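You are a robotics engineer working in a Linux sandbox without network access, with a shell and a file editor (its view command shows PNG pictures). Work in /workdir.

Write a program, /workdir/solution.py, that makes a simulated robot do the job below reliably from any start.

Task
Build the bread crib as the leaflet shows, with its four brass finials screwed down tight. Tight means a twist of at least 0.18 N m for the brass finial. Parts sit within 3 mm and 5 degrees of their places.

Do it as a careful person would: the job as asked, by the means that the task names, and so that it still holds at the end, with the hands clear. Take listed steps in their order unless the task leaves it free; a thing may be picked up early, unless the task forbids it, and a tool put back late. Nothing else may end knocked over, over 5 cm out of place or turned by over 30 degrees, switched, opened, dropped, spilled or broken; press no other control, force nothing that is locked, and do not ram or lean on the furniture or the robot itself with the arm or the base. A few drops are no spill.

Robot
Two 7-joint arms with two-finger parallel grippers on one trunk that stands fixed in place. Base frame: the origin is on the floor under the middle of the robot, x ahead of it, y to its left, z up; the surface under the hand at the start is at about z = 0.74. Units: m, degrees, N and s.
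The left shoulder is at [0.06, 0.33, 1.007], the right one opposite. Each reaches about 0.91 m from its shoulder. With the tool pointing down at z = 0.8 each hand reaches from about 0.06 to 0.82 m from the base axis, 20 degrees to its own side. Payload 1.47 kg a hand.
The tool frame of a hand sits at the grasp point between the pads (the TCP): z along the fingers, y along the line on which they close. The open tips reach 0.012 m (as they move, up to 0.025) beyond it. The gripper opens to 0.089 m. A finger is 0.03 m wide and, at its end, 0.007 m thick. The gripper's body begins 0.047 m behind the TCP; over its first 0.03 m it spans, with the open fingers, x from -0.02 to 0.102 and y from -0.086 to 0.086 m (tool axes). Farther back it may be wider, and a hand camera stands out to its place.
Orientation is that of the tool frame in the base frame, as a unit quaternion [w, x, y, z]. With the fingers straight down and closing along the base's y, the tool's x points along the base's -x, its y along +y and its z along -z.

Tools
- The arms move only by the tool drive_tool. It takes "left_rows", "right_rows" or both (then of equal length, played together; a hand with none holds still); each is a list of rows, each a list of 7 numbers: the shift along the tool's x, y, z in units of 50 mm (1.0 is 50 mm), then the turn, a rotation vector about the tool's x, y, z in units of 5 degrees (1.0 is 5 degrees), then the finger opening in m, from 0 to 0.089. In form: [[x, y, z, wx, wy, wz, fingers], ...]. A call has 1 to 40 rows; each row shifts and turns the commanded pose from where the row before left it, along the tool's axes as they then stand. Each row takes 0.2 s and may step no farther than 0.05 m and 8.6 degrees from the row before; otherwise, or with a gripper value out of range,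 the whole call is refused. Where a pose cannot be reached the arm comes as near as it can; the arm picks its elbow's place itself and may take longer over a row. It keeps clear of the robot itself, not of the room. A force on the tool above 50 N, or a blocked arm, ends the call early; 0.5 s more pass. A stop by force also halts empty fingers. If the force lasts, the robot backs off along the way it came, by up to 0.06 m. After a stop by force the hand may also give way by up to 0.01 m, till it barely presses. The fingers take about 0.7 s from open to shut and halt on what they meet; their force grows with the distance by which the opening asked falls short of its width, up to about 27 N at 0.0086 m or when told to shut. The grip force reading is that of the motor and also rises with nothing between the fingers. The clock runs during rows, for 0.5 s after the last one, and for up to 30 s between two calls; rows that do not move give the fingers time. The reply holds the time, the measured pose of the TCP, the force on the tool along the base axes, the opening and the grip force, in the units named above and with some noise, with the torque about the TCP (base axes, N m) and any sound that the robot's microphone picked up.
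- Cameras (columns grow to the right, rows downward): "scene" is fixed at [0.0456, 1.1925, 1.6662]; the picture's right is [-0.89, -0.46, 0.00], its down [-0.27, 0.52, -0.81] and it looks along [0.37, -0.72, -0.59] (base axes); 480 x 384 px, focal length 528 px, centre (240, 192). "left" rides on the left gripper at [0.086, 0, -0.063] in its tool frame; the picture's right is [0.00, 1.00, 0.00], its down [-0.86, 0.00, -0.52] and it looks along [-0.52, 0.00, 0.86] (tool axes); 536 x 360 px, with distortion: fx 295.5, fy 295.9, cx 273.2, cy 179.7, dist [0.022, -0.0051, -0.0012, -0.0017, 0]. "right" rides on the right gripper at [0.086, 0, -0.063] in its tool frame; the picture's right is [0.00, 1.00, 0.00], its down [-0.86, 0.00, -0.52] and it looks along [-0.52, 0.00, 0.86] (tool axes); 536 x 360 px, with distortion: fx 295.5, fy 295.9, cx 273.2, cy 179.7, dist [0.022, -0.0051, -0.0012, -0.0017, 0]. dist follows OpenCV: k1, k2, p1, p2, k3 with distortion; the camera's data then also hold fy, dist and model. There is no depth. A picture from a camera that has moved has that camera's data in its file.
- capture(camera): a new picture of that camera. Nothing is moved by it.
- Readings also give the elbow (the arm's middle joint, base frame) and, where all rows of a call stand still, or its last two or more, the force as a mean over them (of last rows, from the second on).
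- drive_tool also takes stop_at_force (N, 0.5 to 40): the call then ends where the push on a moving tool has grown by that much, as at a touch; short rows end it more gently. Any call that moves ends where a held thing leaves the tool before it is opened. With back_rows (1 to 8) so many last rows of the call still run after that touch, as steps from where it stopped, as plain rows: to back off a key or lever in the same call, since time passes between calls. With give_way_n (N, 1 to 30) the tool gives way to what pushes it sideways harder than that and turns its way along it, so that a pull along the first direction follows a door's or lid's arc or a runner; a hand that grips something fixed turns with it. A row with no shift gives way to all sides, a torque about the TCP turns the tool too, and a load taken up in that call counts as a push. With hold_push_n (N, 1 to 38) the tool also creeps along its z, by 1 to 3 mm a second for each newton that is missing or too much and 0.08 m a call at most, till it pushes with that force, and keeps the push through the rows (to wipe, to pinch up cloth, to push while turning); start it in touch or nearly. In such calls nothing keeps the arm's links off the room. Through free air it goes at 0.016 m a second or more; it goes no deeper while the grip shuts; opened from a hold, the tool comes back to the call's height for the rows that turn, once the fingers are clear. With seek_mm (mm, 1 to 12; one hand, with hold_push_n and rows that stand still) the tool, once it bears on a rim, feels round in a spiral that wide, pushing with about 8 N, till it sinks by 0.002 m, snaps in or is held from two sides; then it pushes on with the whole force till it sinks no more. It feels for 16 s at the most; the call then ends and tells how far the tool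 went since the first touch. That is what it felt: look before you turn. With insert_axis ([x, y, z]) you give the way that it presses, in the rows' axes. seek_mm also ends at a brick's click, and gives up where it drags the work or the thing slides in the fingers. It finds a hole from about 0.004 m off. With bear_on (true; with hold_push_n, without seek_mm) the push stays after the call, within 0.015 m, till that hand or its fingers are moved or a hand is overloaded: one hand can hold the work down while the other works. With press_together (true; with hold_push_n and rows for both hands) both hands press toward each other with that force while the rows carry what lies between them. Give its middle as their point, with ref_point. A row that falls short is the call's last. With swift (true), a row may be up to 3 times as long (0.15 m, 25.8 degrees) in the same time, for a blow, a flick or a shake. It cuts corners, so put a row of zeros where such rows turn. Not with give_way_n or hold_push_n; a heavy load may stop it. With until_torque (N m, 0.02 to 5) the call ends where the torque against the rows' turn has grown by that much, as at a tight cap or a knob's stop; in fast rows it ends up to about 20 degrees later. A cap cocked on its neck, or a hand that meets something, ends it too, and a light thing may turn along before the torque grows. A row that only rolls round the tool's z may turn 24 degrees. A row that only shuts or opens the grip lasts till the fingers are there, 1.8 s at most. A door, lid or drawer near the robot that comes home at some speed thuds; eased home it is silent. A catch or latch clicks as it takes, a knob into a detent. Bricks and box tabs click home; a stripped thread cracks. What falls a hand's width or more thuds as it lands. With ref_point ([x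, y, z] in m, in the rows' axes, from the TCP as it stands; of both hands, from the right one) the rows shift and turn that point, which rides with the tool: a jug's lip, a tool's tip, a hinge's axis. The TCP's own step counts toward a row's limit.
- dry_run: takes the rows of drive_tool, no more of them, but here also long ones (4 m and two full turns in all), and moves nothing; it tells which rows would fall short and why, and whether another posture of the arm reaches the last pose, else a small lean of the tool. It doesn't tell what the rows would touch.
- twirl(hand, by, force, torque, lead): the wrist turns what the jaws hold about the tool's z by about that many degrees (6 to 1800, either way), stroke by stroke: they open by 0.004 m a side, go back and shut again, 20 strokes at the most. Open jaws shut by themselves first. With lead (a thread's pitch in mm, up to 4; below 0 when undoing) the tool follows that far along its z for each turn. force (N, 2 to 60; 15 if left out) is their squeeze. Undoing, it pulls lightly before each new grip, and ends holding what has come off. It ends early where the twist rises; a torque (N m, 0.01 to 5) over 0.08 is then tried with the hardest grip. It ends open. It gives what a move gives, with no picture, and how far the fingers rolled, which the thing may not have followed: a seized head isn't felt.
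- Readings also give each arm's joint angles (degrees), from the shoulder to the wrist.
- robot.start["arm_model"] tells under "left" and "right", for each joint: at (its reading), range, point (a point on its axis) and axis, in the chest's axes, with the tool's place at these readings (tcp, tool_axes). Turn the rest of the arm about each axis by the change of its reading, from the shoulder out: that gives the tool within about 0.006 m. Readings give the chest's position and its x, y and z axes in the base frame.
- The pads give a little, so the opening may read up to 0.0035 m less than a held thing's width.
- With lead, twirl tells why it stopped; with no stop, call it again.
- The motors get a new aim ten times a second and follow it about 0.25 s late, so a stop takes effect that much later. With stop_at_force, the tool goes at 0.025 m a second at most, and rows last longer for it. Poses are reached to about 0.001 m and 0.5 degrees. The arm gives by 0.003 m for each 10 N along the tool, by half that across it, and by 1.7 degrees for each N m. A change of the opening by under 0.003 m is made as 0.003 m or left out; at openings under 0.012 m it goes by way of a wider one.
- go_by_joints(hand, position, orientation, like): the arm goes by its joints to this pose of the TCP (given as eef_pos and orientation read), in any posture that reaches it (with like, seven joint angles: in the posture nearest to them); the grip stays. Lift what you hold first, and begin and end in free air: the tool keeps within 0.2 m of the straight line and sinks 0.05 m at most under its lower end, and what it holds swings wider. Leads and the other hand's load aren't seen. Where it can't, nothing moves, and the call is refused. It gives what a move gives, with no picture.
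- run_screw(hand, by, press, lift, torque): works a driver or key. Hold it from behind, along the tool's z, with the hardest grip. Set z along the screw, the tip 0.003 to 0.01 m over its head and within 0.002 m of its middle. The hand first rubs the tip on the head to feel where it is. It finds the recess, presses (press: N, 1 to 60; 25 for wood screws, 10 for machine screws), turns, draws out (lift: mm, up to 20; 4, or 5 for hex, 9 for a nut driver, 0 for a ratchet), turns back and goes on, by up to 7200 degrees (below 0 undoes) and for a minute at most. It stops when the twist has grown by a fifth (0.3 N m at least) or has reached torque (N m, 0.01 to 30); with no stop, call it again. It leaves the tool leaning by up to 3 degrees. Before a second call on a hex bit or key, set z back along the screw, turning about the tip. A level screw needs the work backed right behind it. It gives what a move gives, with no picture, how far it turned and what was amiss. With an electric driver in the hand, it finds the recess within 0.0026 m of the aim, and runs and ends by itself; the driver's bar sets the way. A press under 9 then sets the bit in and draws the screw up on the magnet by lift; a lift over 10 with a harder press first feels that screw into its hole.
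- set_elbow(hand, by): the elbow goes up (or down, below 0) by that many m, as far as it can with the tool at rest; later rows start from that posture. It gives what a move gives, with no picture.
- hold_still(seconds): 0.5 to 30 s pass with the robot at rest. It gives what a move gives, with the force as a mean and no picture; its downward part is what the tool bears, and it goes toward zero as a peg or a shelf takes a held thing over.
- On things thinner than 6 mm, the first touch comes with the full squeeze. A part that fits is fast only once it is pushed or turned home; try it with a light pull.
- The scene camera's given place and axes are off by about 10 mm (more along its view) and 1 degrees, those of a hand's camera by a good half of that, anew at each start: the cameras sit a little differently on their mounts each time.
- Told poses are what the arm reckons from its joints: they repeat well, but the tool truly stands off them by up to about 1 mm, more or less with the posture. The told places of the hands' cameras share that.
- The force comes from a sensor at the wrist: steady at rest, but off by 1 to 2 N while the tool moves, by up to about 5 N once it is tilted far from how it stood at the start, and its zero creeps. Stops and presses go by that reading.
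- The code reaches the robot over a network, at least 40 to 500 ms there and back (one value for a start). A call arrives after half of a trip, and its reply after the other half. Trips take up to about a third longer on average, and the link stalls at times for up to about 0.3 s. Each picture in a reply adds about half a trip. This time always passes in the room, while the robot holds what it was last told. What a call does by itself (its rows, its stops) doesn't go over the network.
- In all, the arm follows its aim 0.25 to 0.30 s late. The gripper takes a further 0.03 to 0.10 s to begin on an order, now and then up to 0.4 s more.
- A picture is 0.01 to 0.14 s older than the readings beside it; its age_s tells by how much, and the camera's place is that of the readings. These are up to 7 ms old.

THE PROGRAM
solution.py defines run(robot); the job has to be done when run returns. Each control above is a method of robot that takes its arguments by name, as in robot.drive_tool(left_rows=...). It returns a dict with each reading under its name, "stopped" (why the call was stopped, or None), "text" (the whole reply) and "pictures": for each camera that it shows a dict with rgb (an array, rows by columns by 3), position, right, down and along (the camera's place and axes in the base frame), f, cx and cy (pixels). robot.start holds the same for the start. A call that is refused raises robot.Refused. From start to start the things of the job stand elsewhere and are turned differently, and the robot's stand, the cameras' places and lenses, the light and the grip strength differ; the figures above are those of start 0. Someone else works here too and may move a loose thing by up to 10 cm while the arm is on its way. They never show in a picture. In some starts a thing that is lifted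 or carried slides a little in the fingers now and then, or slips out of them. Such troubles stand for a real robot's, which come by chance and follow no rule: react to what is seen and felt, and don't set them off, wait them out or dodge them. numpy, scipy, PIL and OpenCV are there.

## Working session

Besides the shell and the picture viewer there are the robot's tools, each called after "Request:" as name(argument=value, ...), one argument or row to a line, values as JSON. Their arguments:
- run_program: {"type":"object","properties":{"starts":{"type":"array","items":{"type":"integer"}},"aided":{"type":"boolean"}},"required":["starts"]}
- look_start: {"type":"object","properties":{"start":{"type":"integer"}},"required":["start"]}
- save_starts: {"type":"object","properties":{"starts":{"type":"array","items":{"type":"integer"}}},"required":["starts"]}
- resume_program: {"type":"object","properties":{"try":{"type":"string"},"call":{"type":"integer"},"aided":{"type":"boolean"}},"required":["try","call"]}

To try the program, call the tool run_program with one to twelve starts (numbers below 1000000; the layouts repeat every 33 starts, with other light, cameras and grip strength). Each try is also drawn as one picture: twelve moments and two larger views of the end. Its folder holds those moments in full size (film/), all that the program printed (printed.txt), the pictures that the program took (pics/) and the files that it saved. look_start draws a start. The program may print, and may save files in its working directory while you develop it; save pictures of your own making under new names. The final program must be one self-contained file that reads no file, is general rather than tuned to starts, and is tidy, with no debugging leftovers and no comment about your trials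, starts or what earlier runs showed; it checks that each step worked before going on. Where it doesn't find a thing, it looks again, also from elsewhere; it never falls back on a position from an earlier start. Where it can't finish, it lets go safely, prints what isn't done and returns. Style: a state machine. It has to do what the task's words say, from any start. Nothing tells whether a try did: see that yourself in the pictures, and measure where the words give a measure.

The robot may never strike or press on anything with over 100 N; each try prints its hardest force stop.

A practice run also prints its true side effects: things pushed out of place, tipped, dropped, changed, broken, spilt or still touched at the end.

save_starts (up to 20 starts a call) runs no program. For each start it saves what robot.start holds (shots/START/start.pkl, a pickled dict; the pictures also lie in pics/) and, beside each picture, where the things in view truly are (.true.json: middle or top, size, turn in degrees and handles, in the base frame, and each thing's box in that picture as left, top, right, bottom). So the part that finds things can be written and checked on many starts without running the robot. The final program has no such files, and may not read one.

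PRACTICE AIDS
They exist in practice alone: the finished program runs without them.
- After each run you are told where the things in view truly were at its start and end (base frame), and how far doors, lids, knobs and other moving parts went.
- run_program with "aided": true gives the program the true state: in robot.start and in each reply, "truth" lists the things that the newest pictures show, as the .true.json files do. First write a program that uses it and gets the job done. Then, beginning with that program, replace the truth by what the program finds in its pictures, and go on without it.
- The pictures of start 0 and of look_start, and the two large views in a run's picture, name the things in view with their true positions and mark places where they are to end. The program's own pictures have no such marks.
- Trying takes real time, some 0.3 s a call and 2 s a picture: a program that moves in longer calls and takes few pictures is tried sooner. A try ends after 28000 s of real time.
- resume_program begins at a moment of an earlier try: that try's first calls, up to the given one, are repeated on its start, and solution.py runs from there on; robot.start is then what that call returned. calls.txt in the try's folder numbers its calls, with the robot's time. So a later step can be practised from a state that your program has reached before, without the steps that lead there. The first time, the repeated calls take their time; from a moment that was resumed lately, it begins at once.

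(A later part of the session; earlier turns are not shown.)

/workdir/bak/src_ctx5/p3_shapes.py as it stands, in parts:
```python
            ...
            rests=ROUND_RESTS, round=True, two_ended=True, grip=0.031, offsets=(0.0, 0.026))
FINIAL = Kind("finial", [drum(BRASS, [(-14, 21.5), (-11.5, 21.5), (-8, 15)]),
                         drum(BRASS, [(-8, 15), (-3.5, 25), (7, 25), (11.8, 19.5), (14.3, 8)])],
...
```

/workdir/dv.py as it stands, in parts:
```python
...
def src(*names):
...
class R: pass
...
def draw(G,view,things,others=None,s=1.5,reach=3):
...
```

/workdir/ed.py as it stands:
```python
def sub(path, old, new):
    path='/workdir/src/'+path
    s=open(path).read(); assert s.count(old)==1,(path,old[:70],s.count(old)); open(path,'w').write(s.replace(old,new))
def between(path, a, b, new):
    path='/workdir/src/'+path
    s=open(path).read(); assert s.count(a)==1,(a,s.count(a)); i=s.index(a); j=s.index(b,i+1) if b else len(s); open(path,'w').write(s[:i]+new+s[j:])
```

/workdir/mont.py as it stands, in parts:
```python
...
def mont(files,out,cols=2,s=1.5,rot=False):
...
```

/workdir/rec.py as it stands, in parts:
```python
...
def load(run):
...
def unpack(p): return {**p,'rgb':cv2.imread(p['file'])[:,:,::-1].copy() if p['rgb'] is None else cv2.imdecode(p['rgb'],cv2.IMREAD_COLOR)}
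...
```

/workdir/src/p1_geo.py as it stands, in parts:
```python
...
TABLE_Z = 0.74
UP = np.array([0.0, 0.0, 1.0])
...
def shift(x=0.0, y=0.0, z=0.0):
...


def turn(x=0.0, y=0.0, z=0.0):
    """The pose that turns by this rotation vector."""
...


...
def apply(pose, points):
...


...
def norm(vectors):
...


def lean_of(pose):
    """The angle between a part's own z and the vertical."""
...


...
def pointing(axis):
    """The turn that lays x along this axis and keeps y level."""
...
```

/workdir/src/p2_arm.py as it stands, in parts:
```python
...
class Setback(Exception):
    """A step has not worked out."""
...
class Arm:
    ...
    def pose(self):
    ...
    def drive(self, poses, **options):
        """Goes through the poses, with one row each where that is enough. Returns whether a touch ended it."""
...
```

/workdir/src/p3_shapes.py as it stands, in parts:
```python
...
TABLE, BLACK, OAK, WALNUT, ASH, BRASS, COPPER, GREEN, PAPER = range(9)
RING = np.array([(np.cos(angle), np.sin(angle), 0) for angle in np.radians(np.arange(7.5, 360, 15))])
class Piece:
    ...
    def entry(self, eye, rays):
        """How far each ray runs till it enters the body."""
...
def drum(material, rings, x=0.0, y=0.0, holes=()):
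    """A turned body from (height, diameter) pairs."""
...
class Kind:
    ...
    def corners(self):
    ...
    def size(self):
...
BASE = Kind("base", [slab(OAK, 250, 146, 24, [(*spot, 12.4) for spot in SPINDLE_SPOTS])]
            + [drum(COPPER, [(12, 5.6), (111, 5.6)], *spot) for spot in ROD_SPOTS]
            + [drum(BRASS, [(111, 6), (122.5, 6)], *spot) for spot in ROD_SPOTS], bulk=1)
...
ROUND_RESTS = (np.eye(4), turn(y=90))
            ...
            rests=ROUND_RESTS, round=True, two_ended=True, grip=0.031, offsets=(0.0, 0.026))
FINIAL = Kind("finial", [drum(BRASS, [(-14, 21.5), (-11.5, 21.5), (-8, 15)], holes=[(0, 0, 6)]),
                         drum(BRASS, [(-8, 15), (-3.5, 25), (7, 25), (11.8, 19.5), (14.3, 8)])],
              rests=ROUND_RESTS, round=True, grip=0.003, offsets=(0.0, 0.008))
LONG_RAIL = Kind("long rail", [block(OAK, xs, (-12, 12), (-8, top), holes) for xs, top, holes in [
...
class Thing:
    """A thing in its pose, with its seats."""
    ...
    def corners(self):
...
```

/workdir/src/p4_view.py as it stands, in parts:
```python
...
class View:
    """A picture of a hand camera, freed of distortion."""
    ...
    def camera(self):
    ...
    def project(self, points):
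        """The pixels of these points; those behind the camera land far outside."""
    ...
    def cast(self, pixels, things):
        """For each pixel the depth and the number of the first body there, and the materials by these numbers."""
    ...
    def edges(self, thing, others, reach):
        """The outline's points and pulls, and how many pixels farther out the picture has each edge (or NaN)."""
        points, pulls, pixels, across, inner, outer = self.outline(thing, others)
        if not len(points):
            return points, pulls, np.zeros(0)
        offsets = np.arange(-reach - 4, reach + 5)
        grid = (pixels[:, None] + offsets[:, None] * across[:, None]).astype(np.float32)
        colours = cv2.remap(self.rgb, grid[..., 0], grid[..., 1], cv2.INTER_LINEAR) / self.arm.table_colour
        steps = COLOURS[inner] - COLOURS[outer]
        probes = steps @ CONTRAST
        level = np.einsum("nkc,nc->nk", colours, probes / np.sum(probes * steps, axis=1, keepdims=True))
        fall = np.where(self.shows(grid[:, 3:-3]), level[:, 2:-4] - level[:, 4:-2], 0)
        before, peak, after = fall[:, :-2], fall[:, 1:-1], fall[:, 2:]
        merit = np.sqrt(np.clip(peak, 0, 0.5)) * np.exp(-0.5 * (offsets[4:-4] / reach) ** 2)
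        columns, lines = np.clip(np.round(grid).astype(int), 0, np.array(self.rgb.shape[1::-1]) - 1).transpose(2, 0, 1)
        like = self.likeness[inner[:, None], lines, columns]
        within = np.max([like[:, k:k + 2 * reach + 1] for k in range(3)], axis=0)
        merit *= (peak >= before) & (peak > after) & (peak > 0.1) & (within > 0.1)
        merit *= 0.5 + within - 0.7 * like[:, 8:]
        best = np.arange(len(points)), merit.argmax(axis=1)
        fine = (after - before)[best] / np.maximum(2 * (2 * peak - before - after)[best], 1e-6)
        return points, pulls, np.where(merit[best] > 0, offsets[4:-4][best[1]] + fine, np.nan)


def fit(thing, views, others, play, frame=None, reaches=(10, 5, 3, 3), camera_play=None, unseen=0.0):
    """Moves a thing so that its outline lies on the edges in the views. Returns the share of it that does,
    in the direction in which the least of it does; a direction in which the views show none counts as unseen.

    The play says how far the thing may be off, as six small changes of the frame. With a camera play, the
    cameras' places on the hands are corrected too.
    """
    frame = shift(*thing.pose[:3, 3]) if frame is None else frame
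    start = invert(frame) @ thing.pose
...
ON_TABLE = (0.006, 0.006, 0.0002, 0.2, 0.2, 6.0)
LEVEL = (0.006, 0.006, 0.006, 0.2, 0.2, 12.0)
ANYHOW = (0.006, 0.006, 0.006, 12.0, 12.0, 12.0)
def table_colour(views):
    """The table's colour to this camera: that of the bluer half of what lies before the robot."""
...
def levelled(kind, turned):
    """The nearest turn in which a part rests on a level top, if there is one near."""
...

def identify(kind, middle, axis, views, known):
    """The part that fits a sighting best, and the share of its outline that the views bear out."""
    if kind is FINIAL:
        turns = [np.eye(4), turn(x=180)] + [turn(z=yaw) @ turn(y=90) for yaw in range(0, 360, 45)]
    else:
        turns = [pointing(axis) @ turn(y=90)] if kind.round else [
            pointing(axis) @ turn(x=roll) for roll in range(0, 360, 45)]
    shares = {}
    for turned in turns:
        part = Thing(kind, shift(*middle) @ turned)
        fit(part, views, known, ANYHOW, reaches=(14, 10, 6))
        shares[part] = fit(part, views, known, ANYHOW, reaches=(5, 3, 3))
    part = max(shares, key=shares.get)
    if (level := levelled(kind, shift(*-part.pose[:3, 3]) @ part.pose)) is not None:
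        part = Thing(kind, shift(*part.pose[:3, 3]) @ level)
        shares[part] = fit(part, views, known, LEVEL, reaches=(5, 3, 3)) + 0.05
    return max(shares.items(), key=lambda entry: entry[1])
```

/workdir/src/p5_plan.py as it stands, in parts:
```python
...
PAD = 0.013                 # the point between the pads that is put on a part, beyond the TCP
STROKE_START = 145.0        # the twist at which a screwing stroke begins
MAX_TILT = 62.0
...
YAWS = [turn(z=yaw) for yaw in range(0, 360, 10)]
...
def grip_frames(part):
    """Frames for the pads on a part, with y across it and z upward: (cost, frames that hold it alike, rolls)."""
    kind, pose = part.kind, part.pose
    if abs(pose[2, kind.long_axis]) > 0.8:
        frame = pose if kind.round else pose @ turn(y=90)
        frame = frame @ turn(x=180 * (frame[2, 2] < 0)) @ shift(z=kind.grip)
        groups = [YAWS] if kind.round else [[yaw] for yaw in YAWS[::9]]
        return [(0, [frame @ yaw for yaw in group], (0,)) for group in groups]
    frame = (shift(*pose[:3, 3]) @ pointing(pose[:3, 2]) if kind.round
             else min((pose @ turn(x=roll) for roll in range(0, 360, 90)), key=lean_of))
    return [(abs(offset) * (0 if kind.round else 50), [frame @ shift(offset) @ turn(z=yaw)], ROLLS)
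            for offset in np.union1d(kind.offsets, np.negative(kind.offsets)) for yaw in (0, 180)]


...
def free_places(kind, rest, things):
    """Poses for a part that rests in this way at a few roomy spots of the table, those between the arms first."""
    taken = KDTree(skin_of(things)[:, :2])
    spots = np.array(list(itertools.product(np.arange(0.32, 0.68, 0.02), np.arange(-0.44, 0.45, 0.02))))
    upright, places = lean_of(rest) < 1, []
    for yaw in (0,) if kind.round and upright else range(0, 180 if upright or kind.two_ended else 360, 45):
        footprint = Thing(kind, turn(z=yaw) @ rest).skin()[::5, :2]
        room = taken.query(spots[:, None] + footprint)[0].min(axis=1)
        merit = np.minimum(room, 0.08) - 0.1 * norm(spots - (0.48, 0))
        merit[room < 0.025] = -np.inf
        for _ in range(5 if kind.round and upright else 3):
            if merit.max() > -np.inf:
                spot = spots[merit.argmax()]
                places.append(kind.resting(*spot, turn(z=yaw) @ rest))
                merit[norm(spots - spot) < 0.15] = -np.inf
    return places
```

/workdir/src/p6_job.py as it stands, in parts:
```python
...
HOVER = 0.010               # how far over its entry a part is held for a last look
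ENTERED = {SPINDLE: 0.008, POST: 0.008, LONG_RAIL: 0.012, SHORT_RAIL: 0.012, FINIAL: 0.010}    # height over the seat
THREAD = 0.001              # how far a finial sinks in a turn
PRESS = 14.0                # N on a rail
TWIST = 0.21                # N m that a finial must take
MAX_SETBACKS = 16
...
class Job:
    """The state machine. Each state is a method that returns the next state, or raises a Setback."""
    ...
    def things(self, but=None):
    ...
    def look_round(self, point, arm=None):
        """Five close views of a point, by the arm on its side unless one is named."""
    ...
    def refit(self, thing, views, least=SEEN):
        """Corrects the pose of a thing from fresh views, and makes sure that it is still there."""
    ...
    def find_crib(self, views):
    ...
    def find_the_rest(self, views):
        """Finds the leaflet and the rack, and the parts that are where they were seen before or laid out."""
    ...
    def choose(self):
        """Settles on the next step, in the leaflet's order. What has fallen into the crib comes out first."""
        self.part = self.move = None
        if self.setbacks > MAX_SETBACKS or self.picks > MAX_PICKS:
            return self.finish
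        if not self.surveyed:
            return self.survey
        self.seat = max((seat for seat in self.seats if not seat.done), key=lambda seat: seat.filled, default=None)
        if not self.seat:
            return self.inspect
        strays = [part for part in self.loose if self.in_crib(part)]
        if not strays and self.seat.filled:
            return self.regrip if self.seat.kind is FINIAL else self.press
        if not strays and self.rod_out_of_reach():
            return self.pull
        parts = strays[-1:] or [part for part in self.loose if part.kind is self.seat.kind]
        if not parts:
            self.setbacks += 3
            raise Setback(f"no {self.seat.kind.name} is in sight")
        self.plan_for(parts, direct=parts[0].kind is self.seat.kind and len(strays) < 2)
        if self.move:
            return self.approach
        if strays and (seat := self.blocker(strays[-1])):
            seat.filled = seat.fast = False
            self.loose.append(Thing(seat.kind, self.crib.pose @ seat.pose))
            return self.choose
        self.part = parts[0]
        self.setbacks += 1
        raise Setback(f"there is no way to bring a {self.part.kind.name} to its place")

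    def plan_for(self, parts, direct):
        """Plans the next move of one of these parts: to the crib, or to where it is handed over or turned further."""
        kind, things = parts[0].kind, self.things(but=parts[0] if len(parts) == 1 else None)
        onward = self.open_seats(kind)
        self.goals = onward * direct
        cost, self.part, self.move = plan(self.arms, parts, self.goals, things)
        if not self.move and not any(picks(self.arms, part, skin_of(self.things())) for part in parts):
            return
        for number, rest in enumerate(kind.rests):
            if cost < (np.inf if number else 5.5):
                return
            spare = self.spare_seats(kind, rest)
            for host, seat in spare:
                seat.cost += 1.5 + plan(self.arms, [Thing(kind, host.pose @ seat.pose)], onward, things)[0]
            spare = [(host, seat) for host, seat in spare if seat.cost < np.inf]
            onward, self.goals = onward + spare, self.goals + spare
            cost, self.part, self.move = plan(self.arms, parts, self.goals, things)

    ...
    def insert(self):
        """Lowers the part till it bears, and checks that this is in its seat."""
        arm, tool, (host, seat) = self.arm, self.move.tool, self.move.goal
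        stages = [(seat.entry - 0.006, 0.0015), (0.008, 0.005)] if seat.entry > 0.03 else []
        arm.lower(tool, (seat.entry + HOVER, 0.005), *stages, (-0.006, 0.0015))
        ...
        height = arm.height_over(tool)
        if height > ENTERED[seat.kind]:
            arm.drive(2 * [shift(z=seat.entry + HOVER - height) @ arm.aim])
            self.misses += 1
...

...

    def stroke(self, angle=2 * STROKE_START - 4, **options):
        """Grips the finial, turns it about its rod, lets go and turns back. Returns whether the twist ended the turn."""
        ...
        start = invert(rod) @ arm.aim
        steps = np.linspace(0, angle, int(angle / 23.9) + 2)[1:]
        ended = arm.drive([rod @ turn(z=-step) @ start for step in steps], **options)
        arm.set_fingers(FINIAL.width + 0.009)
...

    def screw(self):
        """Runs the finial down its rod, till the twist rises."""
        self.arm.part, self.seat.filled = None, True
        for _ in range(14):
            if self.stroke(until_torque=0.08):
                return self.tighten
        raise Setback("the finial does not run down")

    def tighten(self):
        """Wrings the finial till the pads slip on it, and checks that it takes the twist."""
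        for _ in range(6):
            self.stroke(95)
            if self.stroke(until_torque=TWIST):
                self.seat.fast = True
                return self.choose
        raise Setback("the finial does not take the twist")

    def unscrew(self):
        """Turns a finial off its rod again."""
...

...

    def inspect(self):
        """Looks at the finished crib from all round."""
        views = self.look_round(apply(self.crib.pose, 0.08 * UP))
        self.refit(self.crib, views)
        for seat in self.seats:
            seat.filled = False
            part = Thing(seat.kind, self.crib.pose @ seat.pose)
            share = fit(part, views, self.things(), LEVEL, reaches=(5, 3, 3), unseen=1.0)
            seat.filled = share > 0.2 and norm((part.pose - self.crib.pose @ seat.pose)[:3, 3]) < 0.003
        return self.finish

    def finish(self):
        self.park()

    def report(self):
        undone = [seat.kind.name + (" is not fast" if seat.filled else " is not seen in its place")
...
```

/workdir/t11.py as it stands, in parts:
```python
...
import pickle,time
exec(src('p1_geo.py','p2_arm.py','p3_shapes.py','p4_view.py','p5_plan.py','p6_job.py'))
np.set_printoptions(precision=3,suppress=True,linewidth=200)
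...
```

Request:
resume_program(
  try="022_start15",
  call=260,
  aided=true,
)

```text
start 15: the program ran to its end; ended at 688 s after 11 calls; force stops 0; side effects: none; picture: runs/025_start15/film.png
truly, at the start (base frame, m): crib base middle [0.437, 0.163, 0.807], turned 12.0 degrees; ash spindle middle [0.564, 0.449, 0.804], turned -90.0 degrees; ash spindle middle [0.564, 0.403, 0.804], turned -90.0 degrees; ash spindle middle [0.564, 0.357, 0.804], turned -90.0 degrees; ash spindle middle [0.564, 0.311, 0.804], turned -90.0 degrees; ash spindle middle [0.616, 0.449, 0.804], turned -90.0 degrees; ash spindle middle [0.616, 0.403, 0.804], turned -90.0 degrees; ash spindle middle [0.616, 0.357, 0.804], turned -90.0 degrees; ash spindle middle [0.616, 0.311, 0.804], turned -90.0 degrees; turned post middle [0.535, -0.203, 0.782], turned 156.0 degrees; turned post middle [0.553, -0.359, 0.782], turned 88.0 degrees; turned post middle [0.391, -0.191, 0.782], turned -47.0 degrees; turned post middle [0.728, -0.258, 0.782], turned 38.0 degrees; long rail middle [0.696, 0.173, 0.748], turned -85.0 degrees; short rail middle [0.636, -0.061, 0.748], turned -171.0 degrees; long rail middle [0.767, 0.233, 0.748], turned 94.0 degrees
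truly, at the end (base frame, m): crib base middle [0.437, 0.163, 0.807], turned 11.0 degrees; ash spindle middle [0.564, 0.449, 0.804], turned -90.0 degrees; ash spindle middle [0.564, 0.403, 0.804], turned -90.0 degrees; ash spindle middle [0.564, 0.357, 0.804], turned -90.0 degrees; ash spindle middle [0.564, 0.311, 0.804], turned -90.0 degrees; ash spindle middle [0.616, 0.449, 0.804], turned -90.0 degrees; ash spindle middle [0.616, 0.403, 0.804], turned -90.0 degrees; ash spindle middle [0.616, 0.357, 0.804], turned -90.0 degrees; ash spindle middle [0.616, 0.311, 0.804], turned -90.0 degrees; turned post middle [0.345, 0.092, 0.806], turned -51.0 degrees; turned post middle [0.325, 0.194, 0.806], turned -132.0 degrees; turned post middle [0.549, 0.133, 0.806], turned 3.0 degrees; turned post middle [0.529, 0.234, 0.806], turned 66.0 degrees; long rail middle [0.427, 0.214, 0.856], turned 11.0 degrees; short rail middle [0.335, 0.143, 0.856], turned -79.0 degrees; long rail middle [0.447, 0.112, 0.856], turned -169.0 degrees
{'base': 1, 'ndle': 8, 'post': 4, 'rail': 3}
{'base': 1, 'ndle': 8, 'post': 4, 'rail': 3}
{'base': 1, 'ndle': 8, 'post': 4, 'rail': 3}
{'base': 1, 'ndle': 8, 'post': 4, 'rail': 3}
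{'base': 1, 'ndle': 8, 'post': 4, 'rail': 3}
{'base': 1, 'ndle': 8, 'post': 4, 'rail': 3}
{'base': 1, 'ndle': 8, 'post': 4, 'rail': 3}
{'base': 1, 'ndle': 8, 'post': 4, 'rail': 3}
{'base': 1, 'ndle': 8, 'post': 4, 'rail': 3}
```

```bash
cd /workdir; cat > solution.py <<'E'
import numpy as np
from collections import Counter
def run(robot):
    S = {}
    def rows(a, g, step=24):
        n = max(1, int(np.ceil(abs(a) / step)))
        return [[0, 0, 0, 0, 0, a / 5 / n, g] for k in range(n)]
    def do(R, **k):
        S["r"] = r = robot.drive_tool(right_rows=R, **k); return r
    def to(j, g=0.035):
        do(rows(0, g) + rows(j - S["r"]["right_joint angles"][6], g))
    def truth(c):
        tr = robot.capture(camera=c)["truth"]; return tr["things"] if isinstance(tr, dict) else tr
    def look():
        tr = truth("right")
        return [q["yaw"] for q in tr if "finial" in q["name"] and q["centre"][2] > 0.87] + [q["yaw"] for q in tr if "base" in q["name"]]
    r = do(rows(0, 0.035))
    robot.go_by_joints(hand="left", position=[0.25, 0.75, 1.08], orientation=r["left_orientation"]); truth("left")
    robot.go_by_joints(hand="left", position=[0.50, 0.52, 0.90], orientation=r["left_orientation"]); truth("scene")
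    best = None
    for j in range(-135, 140, 45):
        to(j); f = look()
        if len(f) > 1: best = (j, 0); break
    print("best", best, f, dict(Counter(t["name"][-4:] for t in truth("right"))))
    if not best: return
    def yaw():
        to(best[0]); return look()
    to(-135); do(rows(0, 0)); do(rows(96, 0)); print(yaw())
    for k in range(6):
        to(-100); do(rows(0, 0))
        ts = []
        for n in range(6):
            ts.append(do(rows(3, 0) + rows(0, 0))["right_torque"][2])
        print("slow", ts, yaw())
    def op(name, R, j=-135, **k):
        to(j); do(rows(0, 0)); r = do(R, **k); print(name, bool(r["stopped"]), r["right_torque"][2], yaw())
    op("wring 95", rows(95, 0))
    op("wring 95", rows(95, 0))
    op("check", rows(144, 0), until_torque=0.19)
    op("check", rows(144, 0), until_torque=0.19)
    op("wring 286", rows(286, 0))
    op("wring 286", rows(286, 0))
    op("wring 8/row", rows(160, 0, 8))
    op("wring 3/row", rows(90, 0, 3))
    for k in range(3): op("impact", rows(0, 0.045) * 2 + rows(48, 0.045) + rows(96, 0))
    op("check", rows(144, 0), until_torque=0.19)
    op("undo 60", rows(-60, 0), j=0)
E
```

```text
(no output)
```

Request:
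resume_program(
  try="022_start15",
  call=260,
  aided=true,
)

```text
start 15: the program ran to its end; ended at 851 s after 138 calls; force stops 0; side effects: none; picture: runs/026_start15/film.png
truly, at the start (base frame, m): crib base middle [0.437, 0.163, 0.807], turned 12.0 degrees; ash spindle middle [0.564, 0.449, 0.804], turned -90.0 degrees; ash spindle middle [0.564, 0.403, 0.804], turned -90.0 degrees; ash spindle middle [0.564, 0.357, 0.804], turned -90.0 degrees; ash spindle middle [0.564, 0.311, 0.804], turned -90.0 degrees; ash spindle middle [0.616, 0.449, 0.804], turned -90.0 degrees; ash spindle middle [0.616, 0.403, 0.804], turned -90.0 degrees; ash spindle middle [0.616, 0.357, 0.804], turned -90.0 degrees; ash spindle middle [0.616, 0.311, 0.804], turned -90.0 degrees; turned post middle [0.535, -0.203, 0.782], turned 156.0 degrees; turned post middle [0.553, -0.359, 0.782], turned 88.0 degrees; turned post middle [0.391, -0.191, 0.782], turned -47.0 degrees; turned post middle [0.728, -0.258, 0.782], turned 38.0 degrees; long rail middle [0.696, 0.173, 0.748], turned -85.0 degrees; short rail middle [0.636, -0.061, 0.748], turned -171.0 degrees; long rail middle [0.767, 0.233, 0.748], turned 94.0 degrees
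truly, at the end (base frame, m): crib base middle [0.438, 0.163, 0.807], turned 11.0 degrees; ash spindle middle [0.616, 0.449, 0.804], turned -90.0 degrees; turned post middle [0.346, 0.091, 0.806], turned -51.0 degrees; turned post middle [0.326, 0.193, 0.806], turned -131.0 degrees; long rail middle [0.428, 0.214, 0.856], turned 11.0 degrees; short rail middle [0.337, 0.142, 0.856], turned -79.0 degrees; long rail middle [0.449, 0.112, 0.856], turned -169.0 degrees; short rail middle [0.54, 0.183, 0.856], turned -79.0 degrees; brass finial middle [0.69, -0.162, 0.754], turned 27.0 degrees; brass finial middle [0.346, 0.091, 0.878], turned -150.0 degrees; brass finial middle [0.411, 0.014, 0.754], turned -116.0 degrees
best (-135, 0) [21.0, 11.0] {'base': 1, 'ndle': 1, 'post': 2, 'rail': 4, 'nial': 3}
[-75.0, 11.0]
slow [0.0, 0.01, 0.0, -0.01, -0.02, 0.0] [-93.0, 11.0]
slow [0.0, 0.0, 0.0, -0.02, 0.0, -0.01] [-110.0, 11.0]
slow [0.02, 0.02, 0.03, -0.01, 0.06, 0.05] [-128.0, 11.0]
slow [0.04, 0.07, 0.11, 0.11, 0.09, 0.07] [-140.0, 11.0]
slow [0.12, 0.15, 0.13, 0.15, 0.13, 0.08] [-143.0, 11.0]
slow [0.08, 0.09, 0.11, 0.1, 0.16, 0.1] [-143.0, 11.0]
wring 95 False 0.14 [-147.0, 11.0]
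wring 95 False 0.15 [-148.0, 11.0]
check False 0.15 [-148.0, 11.0]
check True -0.12 [-147.0, 11.0]
wring 286 False 0.12 [-148.0, 11.0]
wring 286 False 0.05 [-149.0, 11.0]
wring 8/row False 0.08 [-149.0, 11.0]
wring 3/row False 0.06 [-149.0, 11.0]
impact False 0.0 [-150.0, 11.0]
impact False 0.14 [-150.0, 11.0]
impact False 0.05 [-150.0, 11.0]
check False 0.08 [-150.0, 11.0]
undo 60 False -0.04 [-150.0, 11.0]
```

```bash
cd /workdir; python - <<'E'
from ed import *
between('p6_job.py','    def screw(self):','    def unscrew(self):','''    def screw(self):
        """Runs the finial down its rod, till it takes the twist that makes it tight."""
        self.arm.part, self.seat.filled = None, True
        for _ in range(16):
            if self.stroke(until_torque=TWIST):
                return self.tighten
        self.setbacks += 2
        raise Setback("the finial does not take the twist")

    def tighten(self):
        """Wrings the finial while the pads slip on it, as the wrist springs back a little when the twist stops it."""
        for _ in range(2):
            self.stroke()
        self.seat.fast = True
        return self.choose

''')
sub('p6_job.py','def stroke(self, angle=2 * STROKE_START - 4, **options):','def stroke(self, **options):')
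sub('p6_job.py','''        steps = np.linspace(0, angle, int(angle / 23.9) + 2)[1:]
        ended = arm.drive([rod @ turn(z=-step) @ start for step in steps], **options)''','''        ended = arm.drive([rod @ turn(z=-23.8 * row) @ start for row in range(1, 13)], **options)''')
sub('p6_job.py','TWIST = 0.21                # N m that a finial must take','TWIST = 0.19                # N m that a finial must take')
sub('p6_job.py','''        self.seat = max((seat for seat in self.seats if not seat.done), key=lambda seat: seat.filled, default=None)
        if not self.seat:
            return self.inspect
''','''        self.seat = self.next_seat()
        if not self.seat:
            return self.inspect
''')
sub('p6_job.py','''    def plan_for(self, parts, direct):''','''    def next_seat(self):
        """A rail is pressed home before the next one is laid; a finial that is not yet tight waits for the others."""
        undone = [seat for seat in self.seats if not seat.done]
        return max((seat for seat in undone if seat.kind is undone[0].kind),
                   key=lambda seat: seat.filled != (seat.kind is FINIAL), default=None)

    def plan_for(self, parts, direct):''')
sub('p6_job.py','FINIAL: 0.010}','FINIAL: 0.008}')
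sub('p6_job.py','''        if height > ENTERED[seat.kind]:
            arm.drive(2''','''        if height > ENTERED[seat.kind] + 0.002:
            arm.drive(2''')
between('p6_job.py','    def inspect(self):','    def finish(self):','''    def inspect(self):
        """Looks at the finished crib from all round. A finial that is not down is seen to again."""
        views = self.look_round(apply(self.crib.pose, 0.08 * UP))
        self.refit(self.crib, views)
        for seat in self.seats[len(SPINDLE_SPOTS) + len(ROD_SPOTS):]:
            seat.filled = False
            part = Thing(seat.kind, self.crib.pose @ seat.pose)
            seat.filled = fit(part, views, self.things(), LEVEL, reaches=(5, 3, 3), unseen=1.0) > 0.2
            seat.fast = seat.filled and norm((part.pose - self.crib.pose @ seat.pose)[:3, 3]) < 0.0025
        if (seat := self.next_seat()) and seat.kind is FINIAL:
            self.setbacks += 3
            raise Setback("a finial is not down on the rails")
        return self.finish

''')
E
cat t12.py | head -40
```

```text
from dv import *
exec(src('p1_geo.py','p2_arm.py'))
np.set_printoptions(precision=3,suppress=True,linewidth=200)
from scipy.optimize import least_squares
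r=R();r.start=load('020_start0')[0][2];M=r.start['arm_model']['left'];A=Arm(r,'left')
P=np.array(M['point']);X=np.array(M['axis']);q0=np.array(M['at']);rng=np.array(M['range'])
if len(sys.argv)>1: print(np.c_[P,X,q0],M['tcp'],M['tool_axes'])
T0=shift(*M['tcp']);T0[:3,:3]=np.array(M['tool_axes']).T
def fk(q):
    T=shift(*r.start['chest position']);pts=[]
    for p,x,d in zip(P,X,q-q0):
        pts.append(apply(T,p));T=T@shift(*p)@turn(*x*d)@shift(*-p)
    return T@T0,np.array(pts)
def ik(T,q):
    def f(q):
        E=invert(T)@fk(q)[0];return np.r_[E[:3,3]*1000,rotation_of(E)*3,q[2]*0.02]
    s=least_squares(f,np.clip(q,rng[:,0]+1,rng[:,1]-1),bounds=rng.T,max_nfev=30);return s.x,norm(s.fun[:6])
qs=np.array(r.start['left_joint angles']);p0=A.polar(A.pose)
for rad in (.33,.45,.58):
  for name,sw,out in [('out45',0,45),('out60',0,60),('in30',0,-30),('in45',0,-45),('in60',0,-60),('side45',45,0),('side60',60,0),('s42o42',42,42),('s42i42',42,-42)]:
    q=qs;p1=np.array([rad,-10,.775,0,sw,out])
    if A.slack(A.at(*p1))<0: continue
    for s in np.linspace(0,1,7)[1:]: q,e=ik(A.at(*(p0+(p1-p0)*s)),q)
    T,pts=fk(q);print(rad,name,f'err {e:.0f}',int(q[6]),int(A.wrist_roll(T)),A.reaches(T),end=' | ')
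```

```bash
cd /workdir; cat > rp.py <<'E'
# job with the calibration of a recorded run, and views of any of its pictures
from dv import *
exec(src('p1_geo.py','p2_arm.py','p3_shapes.py','p4_view.py','p5_plan.py','p6_job.py'))
np.set_printoptions(precision=1,suppress=True,linewidth=200)
def job_of(run):
    rec=load(run);r=R();r.start=rec[0][2];job=Job(r);arms={a.side:a for a in job.arms}
    def view(i):
        j=max(k for k in range(i) if rec[k][0]!='capture' and 'refused' not in rec[k][2])
        s=rec[i][1]['camera'];arms[s].reply=rec[j][2];return View(arms[s],unpack(rec[i][2]['pictures'][s]))
    caps=[i for i,c in enumerate(rec) if c[0]=='capture'];vs=[view(i) for i in caps[:22]]
    for k in (0,6): vs[k].arm.table_colour=table_colour(vs[k:k+6])
    rounds=[vs[12:17],vs[17:22]];job.look_round=lambda *a:rounds.pop(0)
    job.find_crib(vs[:12]);job.find_the_rest(vs[:12])
    return job,rec,view,caps
E
cat > t13.py <<'E'
from rp import *
job,rec,view,caps=job_of('021_start12')
for s in job.seats[:16]: s.filled=True
job.loose=[]
for a,b,mid in [(363,373,(719,-456,758)),(695,705,(662,-141,758)),(764,774,(662,-138,758)),(827,836,(623,57,758))]:
    vs=[view(i) for i in caps if a<=i<=b];mid=np.array(mid)/1000
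    out=[]
    for turned in [np.eye(4),turn(x=180)]:
        p=Thing(FINIAL,shift(*mid)@turned);fit(p,vs,job.things(),ANYHOW,reaches=(14,10,6));sh=fit(p,vs,job.things(),ANYHOW,reaches=(5,3,3))
        out.append((round(sh,2),(p.pose[:3,3]*1000).round(1).tolist(),round(lean_of(p.pose))))
    p,sh=identify(FINIAL,mid,UP,vs,job.things());print(len(vs),out,'->',round(sh,2),p.pose[:3,3]*1000,lean_of(p.pose))
E
python t13.py
```

```text
5 [(0.85, [718.9, -456.8, 758.8], 7), (0.77, [719.1, -457.3, 755.6], 177)] -> 0.9 [ 718.8 -457.   758.1] 0.020605704771874525
5 [(0.91, [662.8, -139.5, 757.8], 7), (0.76, [663.0, -139.5, 755.3], 179)] -> 0.93 [ 662.6 -139.7  757.5] 0.019782590374785122
5 [(0.91, [662.3, -139.0, 758.4], 7), (0.76, [662.6, -139.3, 755.5], 177)] -> 0.91 [ 662.3 -139.   758.4] 7.158410887127691
5 [(0.75, [621.7, 56.5, 754.4], 2), (0.6, [621.9, 56.5, 752.3], 177)] -> 0.75 [621.5  56.6 754.8] 0.0060351059689518
```

```bash
cd /workdir; cat > t13.py <<'E'
from rp import *
job,rec,view,caps=job_of('021_start12')
for s in job.seats[:16]: s.filled=True
job.loose=[];ims=[]
for a,b,mid,turned in [(363,373,(719,-456,755),turn(x=180)),(695,705,(662,-141,755),turn(x=180)),(827,836,(622,57,754),np.eye(4))]:
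    vs=[view(i) for i in caps if a<=i<=b];mid=np.array(mid)/1000
    p=Thing(FINIAL,shift(*mid)@turned);sh=fit(p,vs,job.things(),LEVEL,reaches=(5,3,3))
    for v in vs:
        c=(v.project(p.pose[:3,3])*6).astype(int);im=draw(globals(),v,[p],job.things(),s=6);ims.append(im[c[1]-150:c[1]+150,c[0]-150:c[0]+150])
mont(ims,'view/a.png',5,1)
E
python t13.py
```

```text
(no output)
```

View /workdir/view/a.png

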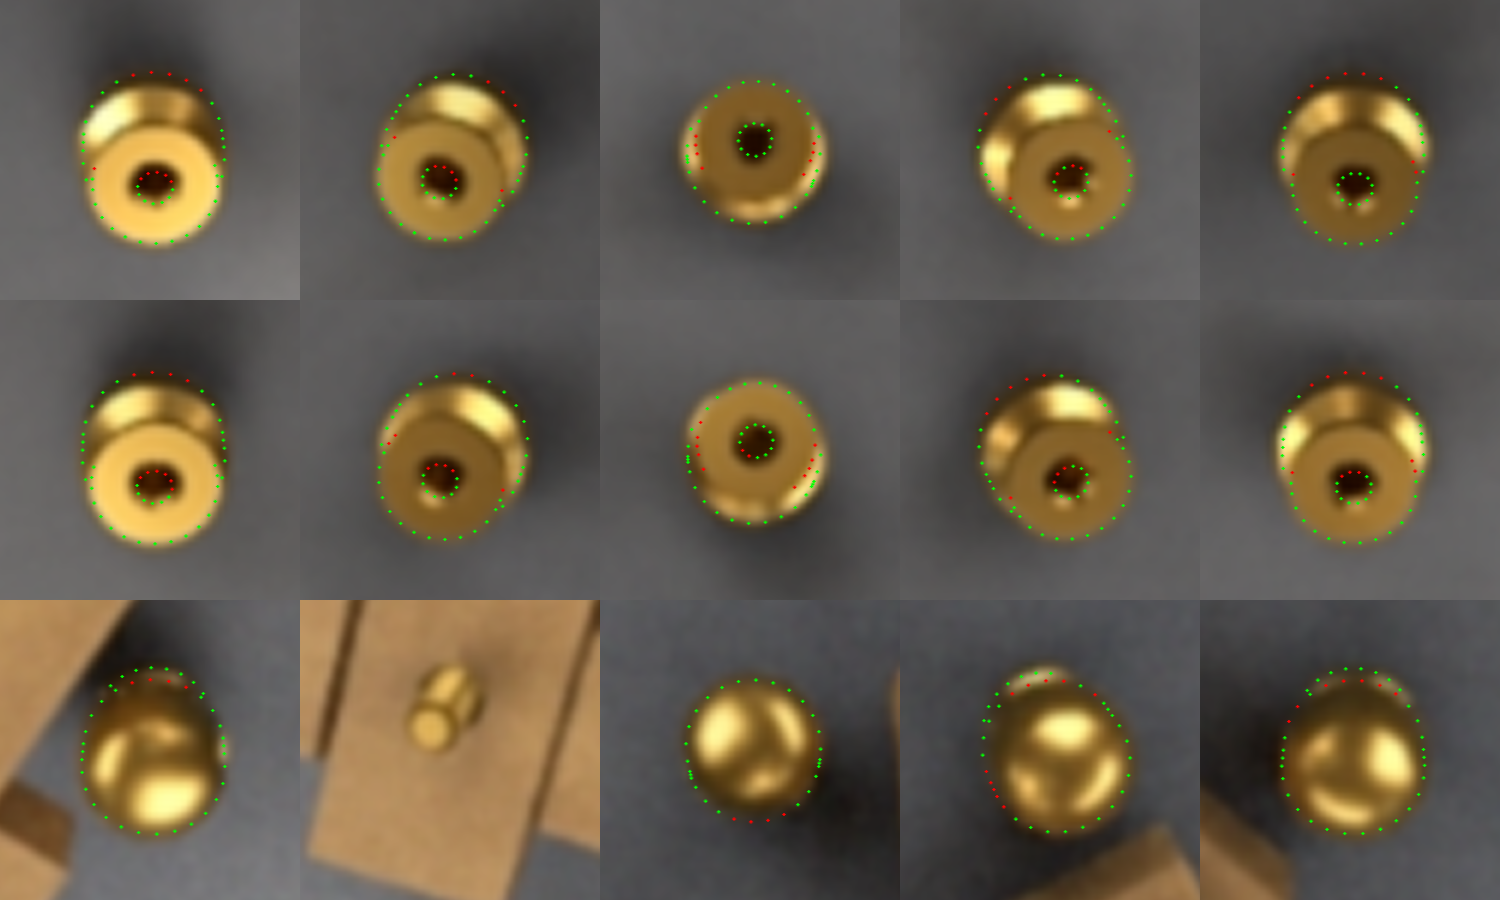

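```bash
cd /workdir; python - <<'E'
from ed import *
sub('p3_shapes.py','drum(BRASS, [(-14, 21.5), (-11.5, 21.5), (-8, 15)], holes=[(0, 0, 6)]),','drum(BRASS, [(-14, 21.5), (-11.5, 21.5), (-8, 15)]),')
sub('p4_view.py','''def fit(thing, views''','''def fit(thing, views''')
sub('p4_view.py','''        return points, pulls, np.where(merit[best] > 0, offsets[4:-4][best[1]] + fine, np.nan)
''','''        return points, pulls, np.where(merit[best] > 0, offsets[4:-4][best[1]] + fine, np.nan)

    def bore_vote(self, finial, others):
        """1 if the bore in a finial's foot shows as a dark spot, -1 if it should and does not, else 0."""
        spots = apply(finial.pose, np.vstack([-0.0125 * UP, 0.007 * RING - 0.014 * UP]))
        pixels, ray = self.project(spots), spots[0] - self.camera[:3, 3]
        if ray @ finial.pose[:3, 2] < 0.5 * norm(ray) or self.cast(pixels[:1], [finial, *others])[1][0] != 0:
            return 0
        light = map_coordinates(self.rgb.sum(axis=2), pixels.T[::-1], order=1)
        return np.sign(0.55 * np.median(light[1:]) - light[0])
''')
between('p4_view.py','def identify(',None,'''def identify(kind, middle, axis, views, known):
    """The part that fits a sighting best, and the share of its outline that the views bear out."""
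    def rated(part, play):
        share = fit(part, views, known, play, reaches=(5, 3, 3))
        return share + (0.08 * sum(view.bore_vote(part, known) for view in views) if kind is FINIAL else 0)

    if kind is FINIAL:
        turns = [np.eye(4), turn(x=180)] + [turn(z=yaw) @ turn(y=90) for yaw in range(0, 360, 45)]
    else:
        turns = [pointing(axis) @ turn(y=90)] if kind.round else [
            pointing(axis) @ turn(x=roll) for roll in range(0, 360, 45)]
    shares = {}
    for turned in turns:
        part = Thing(kind, shift(*middle) @ turned)
        fit(part, views, known, ANYHOW, reaches=(14, 10, 6))
        shares[part] = rated(part, ANYHOW)
    part = max(shares, key=shares.get)
    if (level := levelled(kind, shift(*-part.pose[:3, 3]) @ part.pose)) is not None:
        part = Thing(kind, shift(*part.pose[:3, 3]) @ level)
        shares[part] = rated(part, LEVEL) + 0.05
    return max(shares.items(), key=lambda entry: entry[1])
''')
E
cat > t13.py <<'E'
from rp import *
job,rec,view,caps=job_of('021_start12')
for s in job.seats[:16]: s.filled=True
job.loose=[]
for a,b,mid in [(363,373,(719,-456,758)),(695,705,(662,-141,758)),(764,774,(662,-138,758)),(827,836,(623,57,758))]:
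    vs=[view(i) for i in caps if a<=i<=b];mid=np.array(mid)/1000
    p,sh=identify(FINIAL,mid,UP,vs,job.things());print(round(sh,2),p.pose[:3,3]*1000,round(lean_of(p.pose)),[v.bore_vote(p,job.things()) for v in vs])
E
python t13.py; sed -n 1,80p t11.py
```

```text
1.23 [ 719.1 -457.   755.8] 180 [np.float32(1.0), np.float32(1.0), np.float32(1.0), np.float32(1.0), np.float32(1.0)]
1.23 [ 662.9 -139.5  755.5] 180 [np.float32(1.0), np.float32(1.0), np.float32(1.0), np.float32(1.0), np.float32(1.0)]
1.23 [ 662.5 -139.   755.9] 180 [np.float32(1.0), np.float32(1.0), np.float32(1.0), np.float32(1.0), np.float32(1.0)]
0.75 [621.5  56.6 754.8] 0 [0, 0, 0, 0, 0]
# offline planner test: t11.py MODE starts...   MODE: plain | stray
from dv import *
import pickle,time
exec(src('p1_geo.py','p2_arm.py','p3_shapes.py','p4_view.py','p5_plan.py','p6_job.py'))
np.set_printoptions(precision=3,suppress=True,linewidth=200)
W=pickle.load(open('worlds.pkl','rb'))
K={k.name:k for k in (BASE,RACK,LEAFLET,POST,FINIAL,LONG_RAIL,SHORT_RAIL,SPINDLE)}
def world(k):
    r=R();r.start=pickle.load(open(f'shots/{k}/start.pkl','rb'));J=Job(r);J.surveyed=True
    T=[Thing(K[n],p) for n,p in W[k]];J.crib=T[0];J.crib.seats=J.seats;J.fixtures={LEAFLET:T[1],RACK:T[2]}
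    J.loose=T[3:]+[Thing(SPINDLE,T[2].pose@s.pose) for s in rack_seats()];return J
def step(J):
    st=J.choose().__name__
    if st=='inspect': return None
    if st=='choose': return 'unseat'
    if st in('press','regrip'): J.seat.fast=True;return ''
    if st=='pull':
        seat=J.rod_out_of_reach();arm=J.screwing_arm(seat);w=(arm.shoulder-(J.crib.pose@seat.pose)[:3,3])*(1,1,0);J.crib.pose=shift(*w/norm(w)*.015)@J.crib.pose;return 'pull'
    kind=J.part.kind;a=J.move;J.loose.remove(J.part);J.picks+=1
    b=put(a.arm,a.hold,J.goals,skin_of(J.things()));host,seat=b.goal
    if host is J.crib: seat.filled=True
    else: J.loose.append(Thing(kind,host.pose@seat.pose))
    return f'{kind.name[:2]}:{a.arm.side[0]}{a.cost:.1f}+{b.cost:.1f}/{tilt_of(a.tool):.0f}/{tilt_of(b.tool):.0f}'+('' if host is J.crib else '>rack' if host.kind else f'>T{lean_of(seat.pose):.0f}')
if sys.argv[1]=='plain':
  for k in map(int,sys.argv[2:]):
    J=world(k);t0=time.process_time();out=[]
    while (s:=step(J)) is not None: out.append(s)
    print(k,len([s for s in out if s]),*[s for s in out if '>' in s or 'pull' in s or ':' in s and float(s.split('+')[0][4:])+float(s.split('+')[1].split('/')[0])>4.5],f'[{time.process_time()-t0:.0f}s]',flush=True)
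else:
  kind=K[sys.argv[1].replace('_',' ')];where=sys.argv[2]
  for seed in map(int,sys.argv[3:]):
    g=np.random.default_rng(seed);J=world(seed%12)
    order=[s for s in J.seats];first=[s.kind for s in order].index(kind);n=first+g.integers(sum(s.kind is kind for s in order))
    same=[s for s in order if s.kind is kind];g.shuffle(same);order[first:first+len(same)]=same
    for s in order[:n+1]:
        J.loose.remove(next(p for p in J.loose if p.kind is s.kind));s.filled=s.fast=s is not order[n]
    others=[p for p in J.loose if p.kind is kind]
    tree=KDTree(skin_of(J.things()))
    while True:
        rest=turn(z=g.uniform(0,360))@kind.rests[g.integers(1,len(kind.rests))]
        if where=='table': pose=kind.resting(g.uniform(.3,.8),g.uniform(-.45,.45),rest)
        else: pose=shift(z=.0241)@kind.resting(*apply(J.crib.pose,(g.uniform(-.11,.11),g.uniform(-.06,.06),0))[:2],rest)
        p=Thing(kind,pose);sk=p.skin();sk=sk[sk[:,2]>sk[:,2].min()+.004]
        if tree.query(sk)[0].min()>.0035 and (where!='table' or not J.in_crib(p)): break
    J.loose.append(p);t0=time.process_time();out=[]
    try:
        while any(q.kind is kind for q in J.loose) and len(out)<30 and (s:=step(J)) is not None: out.append(s)
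    except Setback as e: out.append('STUCK '+str(e))
    print(seed,n,pose[:2,3],f'lean{lean_of(pose):.0f}',*[s for s in out if '>' in s or 'ST' in s or ':' in s and float(s.split('+')[0][4:])>3],f'[{time.process_time()-t0:.0f}s]',flush=True)
```

```bash
cd /workdir; python - <<'E'
from ed import *
sub('p4_view.py','''        shares[part] = rated(part, LEVEL) + 0.05
''','''        fit(part, views, known, LEVEL, reaches=(5, 3))
        gap = min(part.corners()[:, 2].min() - TABLE_Z - np.array([0, BASE.size[2]]), key=abs)
        part.pose = shift(z=-gap * (abs(gap) < 0.003)) @ part.pose
        shares[part] = rated(part, ON_TABLE) + 0.08
''')
E
sed -i "s/rest=turn(z=g.uniform(0,360))@kind.rests\[g.integers(1,len(kind.rests))\]/rest=turn(z=g.uniform(0,360))@(turn(x=180) if os.environ.get('HEAD') else kind.rests[g.integers(1,len(kind.rests))])/" t11.py
python t13.py | cut -c1-40; (HEAD=1 python t11.py finial table 1 2 3 4 5 > a.txt &  HEAD=1 python t11.py finial base 1 2 3 4 > b.txt; wait); cat a.txt b.txt
```

```text
1.21 [ 719.4 -457.2  754.4] 180 [np.floa
1.21 [ 663.2 -139.4  754.4] 180 [np.floa
1.21 [ 662.9 -139.   754.4] 180 [np.floa
0.82 [621.7  56.4 754. ] 0 [0, 0, 0, 0, 
1 17 [ 0.774 -0.169] lean180 fi:r2.4+3.6/10/10>T0 STUCK there is no way to bring a finial to its place [46s]
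2 19 [0.346 0.09 ] lean180 STUCK there is no way to bring a finial to its place [29s]
3 19 [ 0.591 -0.365] lean180 STUCK there is no way to bring a finial to its place [22s]
4 18 [ 0.701 -0.293] lean180 STUCK there is no way to bring a finial to its place [18s]
5 18 [ 0.443 -0.401] lean180 STUCK there is no way to bring a finial to its place [47s]
1 17 [ 0.481 -0.093] lean180 fi:r0.5+2.9/0/0>T0 sh:r0.5+2.2/0/0>T0 sh:r0.5+2.2/0/0>T0 lo:l0.5+2.3/0/0>T0 lo:l0.5+2.3/0/0>T0 po:l0.5+2.2/0/0>T0 po:l0.5+2.2/0/0>T0 sp:l0.5+1.7/0/0>rack sp:l0.5+1.7/0/0>rack sp:l0.5+1.7/0/0>rack STUCK there is no way to bring a finial to its place [85s]
2 19 [0.506 0.184] lean180 fi:r0.5+3.0/0/0>T0 fi:l0.5+2.9/0/0>T0 fi:l0.5+2.9/0/0>T0 sh:l0.5+2.2/0/0>T0 sh:l0.5+2.2/0/0>T0 lo:r0.5+2.2/0/0>T0 lo:r0.5+2.2/0/0>T0 sp:l0.5+1.8/0/0>rack sp:l0.5+1.8/0/0>rack STUCK there is no way to bring a finial to its place [94s]
3 19 [0.438 0.042] lean180 fi:l0.5+2.9/0/0>T0 fi:l0.5+2.9/0/0>T0 fi:l0.5+2.9/0/0>T0 sh:l0.6+2.3/0/0>T0 sh:l0.5+2.3/0/0>T0 lo:r0.5+2.2/0/0>T0 lo:r0.5+2.2/0/0>T0 po:r0.5+2.4/0/0>T0 sp:l0.5+2.0/0/0>rack sp:l0.5+2.0/0/0>rack STUCK there is no way to bring a finial to its place [80s]
4 18 [0.465 0.076] lean180 fi:r0.5+2.9/0/0>T0 fi:l0.5+3.0/0/0>T0 sh:l0.5+2.2/0/0>T0 sh:l0.5+2.3/0/0>T0 lo:r0.5+2.2/0/0>T0 lo:r0.5+2.2/0/0>T0 sp:l0.5+2.1/0/0>rack sp:l0.5+1.9/0/0>rack STUCK there is no way to bring a finial to its place [79s]
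```

```bash
cd /workdir; python - <<'E'
from ed import *
sub('p5_plan.py','''        frame = frame @ turn(x=180 * (frame[2, 2] < 0)) @ shift(z=kind.grip)
        groups = [YAWS] if kind.round else [[yaw] for yaw in YAWS[::9]]
''','''        groups = [YAWS] if kind.round else [[yaw] for yaw in YAWS[::9]]
        if kind is FINIAL and frame[2, 2] < 0:
            groups += [[yaw @ shift(offset) for yaw in YAWS] for offset in (-BY_THE_TIPS, BY_THE_TIPS)]
        frame = frame @ turn(x=180 * (frame[2, 2] < 0)) @ shift(z=kind.grip)
''')
sub('p5_plan.py','''STROKE_START = 145.0 ''','''BY_THE_TIPS = 0.0065        # so far off its axis a finial is held that is to be laid on its side
STROKE_START = 145.0 ''')
E
(HEAD=1 python t11.py finial table 1 2 3 4 > a.txt &  HEAD=1 python t11.py finial table 5 6 7 8  > b.txt; wait); cat a.txt b.txt
```

```text
1 17 [ 0.774 -0.169] lean180 fi:r2.4+3.6/10/10>T0 fi:r6.9+15.8/60/30>T90 fi:l3.8+8.0/30/60>T0 [97s]
2 19 [0.346 0.09 ] lean180 STUCK there is no way to bring a finial to its place [71s]
3 19 [ 0.591 -0.365] lean180 fi:r6.9+15.2/60/30>T90 fi:l3.6+7.5/30/60>T0 [43s]
4 18 [ 0.701 -0.293] lean180 fi:r6.9+15.7/60/30>T90 fi:l3.8+7.9/30/60>T0 [25s]
5 18 [ 0.443 -0.401] lean180 fi:l4.4+17.7/30/60>T90 fi:l3.7+7.7/30/60>T0 [78s]
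6 17 [0.616 0.157] lean180 fi:r2.0+3.7/10/10>T0 STUCK there is no way to bring a finial to its place [196s]
7 19 [ 0.413 -0.18 ] lean180 fi:l6.9+15.3/60/30>T90 fi:r3.6+7.6/30/60>T0 [25s]
8 18 [0.694 0.333] lean180 fi:r1.9+3.9/10/10>T0 fi:l3.6+18.1/30/60>T90 fi:r3.6+8.0/30/60>T0 [44s]
```

```bash
cd /workdir; python - <<'E'
from ed import *
sub('p3_shapes.py','rests=ROUND_RESTS, round=True, grip=0.003','rests=(*ROUND_RESTS, turn(x=180)), round=True, grip=0.003')
sub('p5_plan.py','upright, places = lean_of(rest) < 1, []','upright, places = abs(rest[2, 2]) > 0.999, []')
E
(HEAD=1 python t11.py finial table 2 9 > a.txt &  HEAD=1 python t11.py finial table 6  > b.txt; wait); cat a.txt b.txt; cat hack1.py | head -30; python an1.py 020_start0 2>&1 | head -5
```

```text
2 19 [0.346 0.09 ] lean180 fi:r0.5+23.7/0/0>T180 fi:l3.7+18.0/30/60>T90 fi:r3.6+7.9/30/60>T0 [133s]
9 17 [0.73  0.376] lean180 fi:l6.9+15.5/60/30>T90 fi:r3.6+8.2/30/60>T0 [27s]
6 17 [0.616 0.157] lean180 fi:r2.0+3.7/10/10>T0 fi:l3.3+25.0/20/20>T180 fi:r3.6+17.8/30/60>T90 fi:l3.6+7.7/30/60>T0 [212s]
# data collection: a look after the grasp; lost parts are skipped
_grasp = Job.grasp
def grasp(self):
    nxt = _grasp(self); a = self.arm
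    m = invert(a.pose) @ self.part.pose
    hold = self.move.hold.copy(); hold[[0, 2], 3] = m[[0, 2], 3]; a.part.pose = hold
    a.look(); return nxt
Job.grasp = grasp
IN_HAND = (0.002, 0.0005, 0.0002, 0.3, 1.0, 0.3)
def recover(self):
    a = self.arm
    if a.part and not a.holds(a.part.kind):
        kind = a.part.kind; a.part = None
        _log("DROP", kind.name, a.pose[:3, 3] * 1000)
        a.set_fingers(0.05)
        p = a.pose[:3, 3]
        r, az = a.polar(a.pose)[:2]
        for arm in (a, [b for b in self.arms if b is not a][0]):
            for tw, out in [(-140, 0), (-70, 12), (0, 35), (70, 12), (140, 0)]:
                tool = arm.at(*arm.polar(shift(*p))[:2], 1.02, tw, outward=out)
                eye, ray = apply(tool, (0.086, 0, -0.063)), tool[:3, :3] @ (-0.4, 0, 0.916)
                seen = eye + ray * (TABLE_Z + 0.03 - eye[2]) / ray[2]
                tool = shift(*(p - seen)[:2]) @ tool
                if abs(arm.polar(tool)[1]) < 60:
                    self.take_turn(arm).travel(tool); arm.look()
        host, seat = self.move.goal
        if host is not self.crib: seat = self.open_seats(kind)[0][1]
        self.seats.remove(seat) if kind is not FINIAL or len([s for s in self.seats if s.kind is FINIAL]) > 1 else None
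        _S.drops = getattr(_S, "drops", 0) + 1
        return self.choose if _S.drops < 5 else self.finish
== 020_start0
  DROP 210 turned post dt 2.0 moved [ -1.   0. 129.] at [ 587. -207.  955.] stopped in row 4 ( of 26
       {(0.528, -0.156, 0.753): (90, -131.0)}
  slide 251 long rail [[0.10000000000000009, 0.6, 0.09999999999999787, -6.0], [0.5, 0.9, -0.3000000000000007, -6.0]]
  slide 281 short rail [[0.9, 0.6, 3.3000000000000007, -13.0], [0.3, -0.4, 2.8000000000000007, -13.0]]
```

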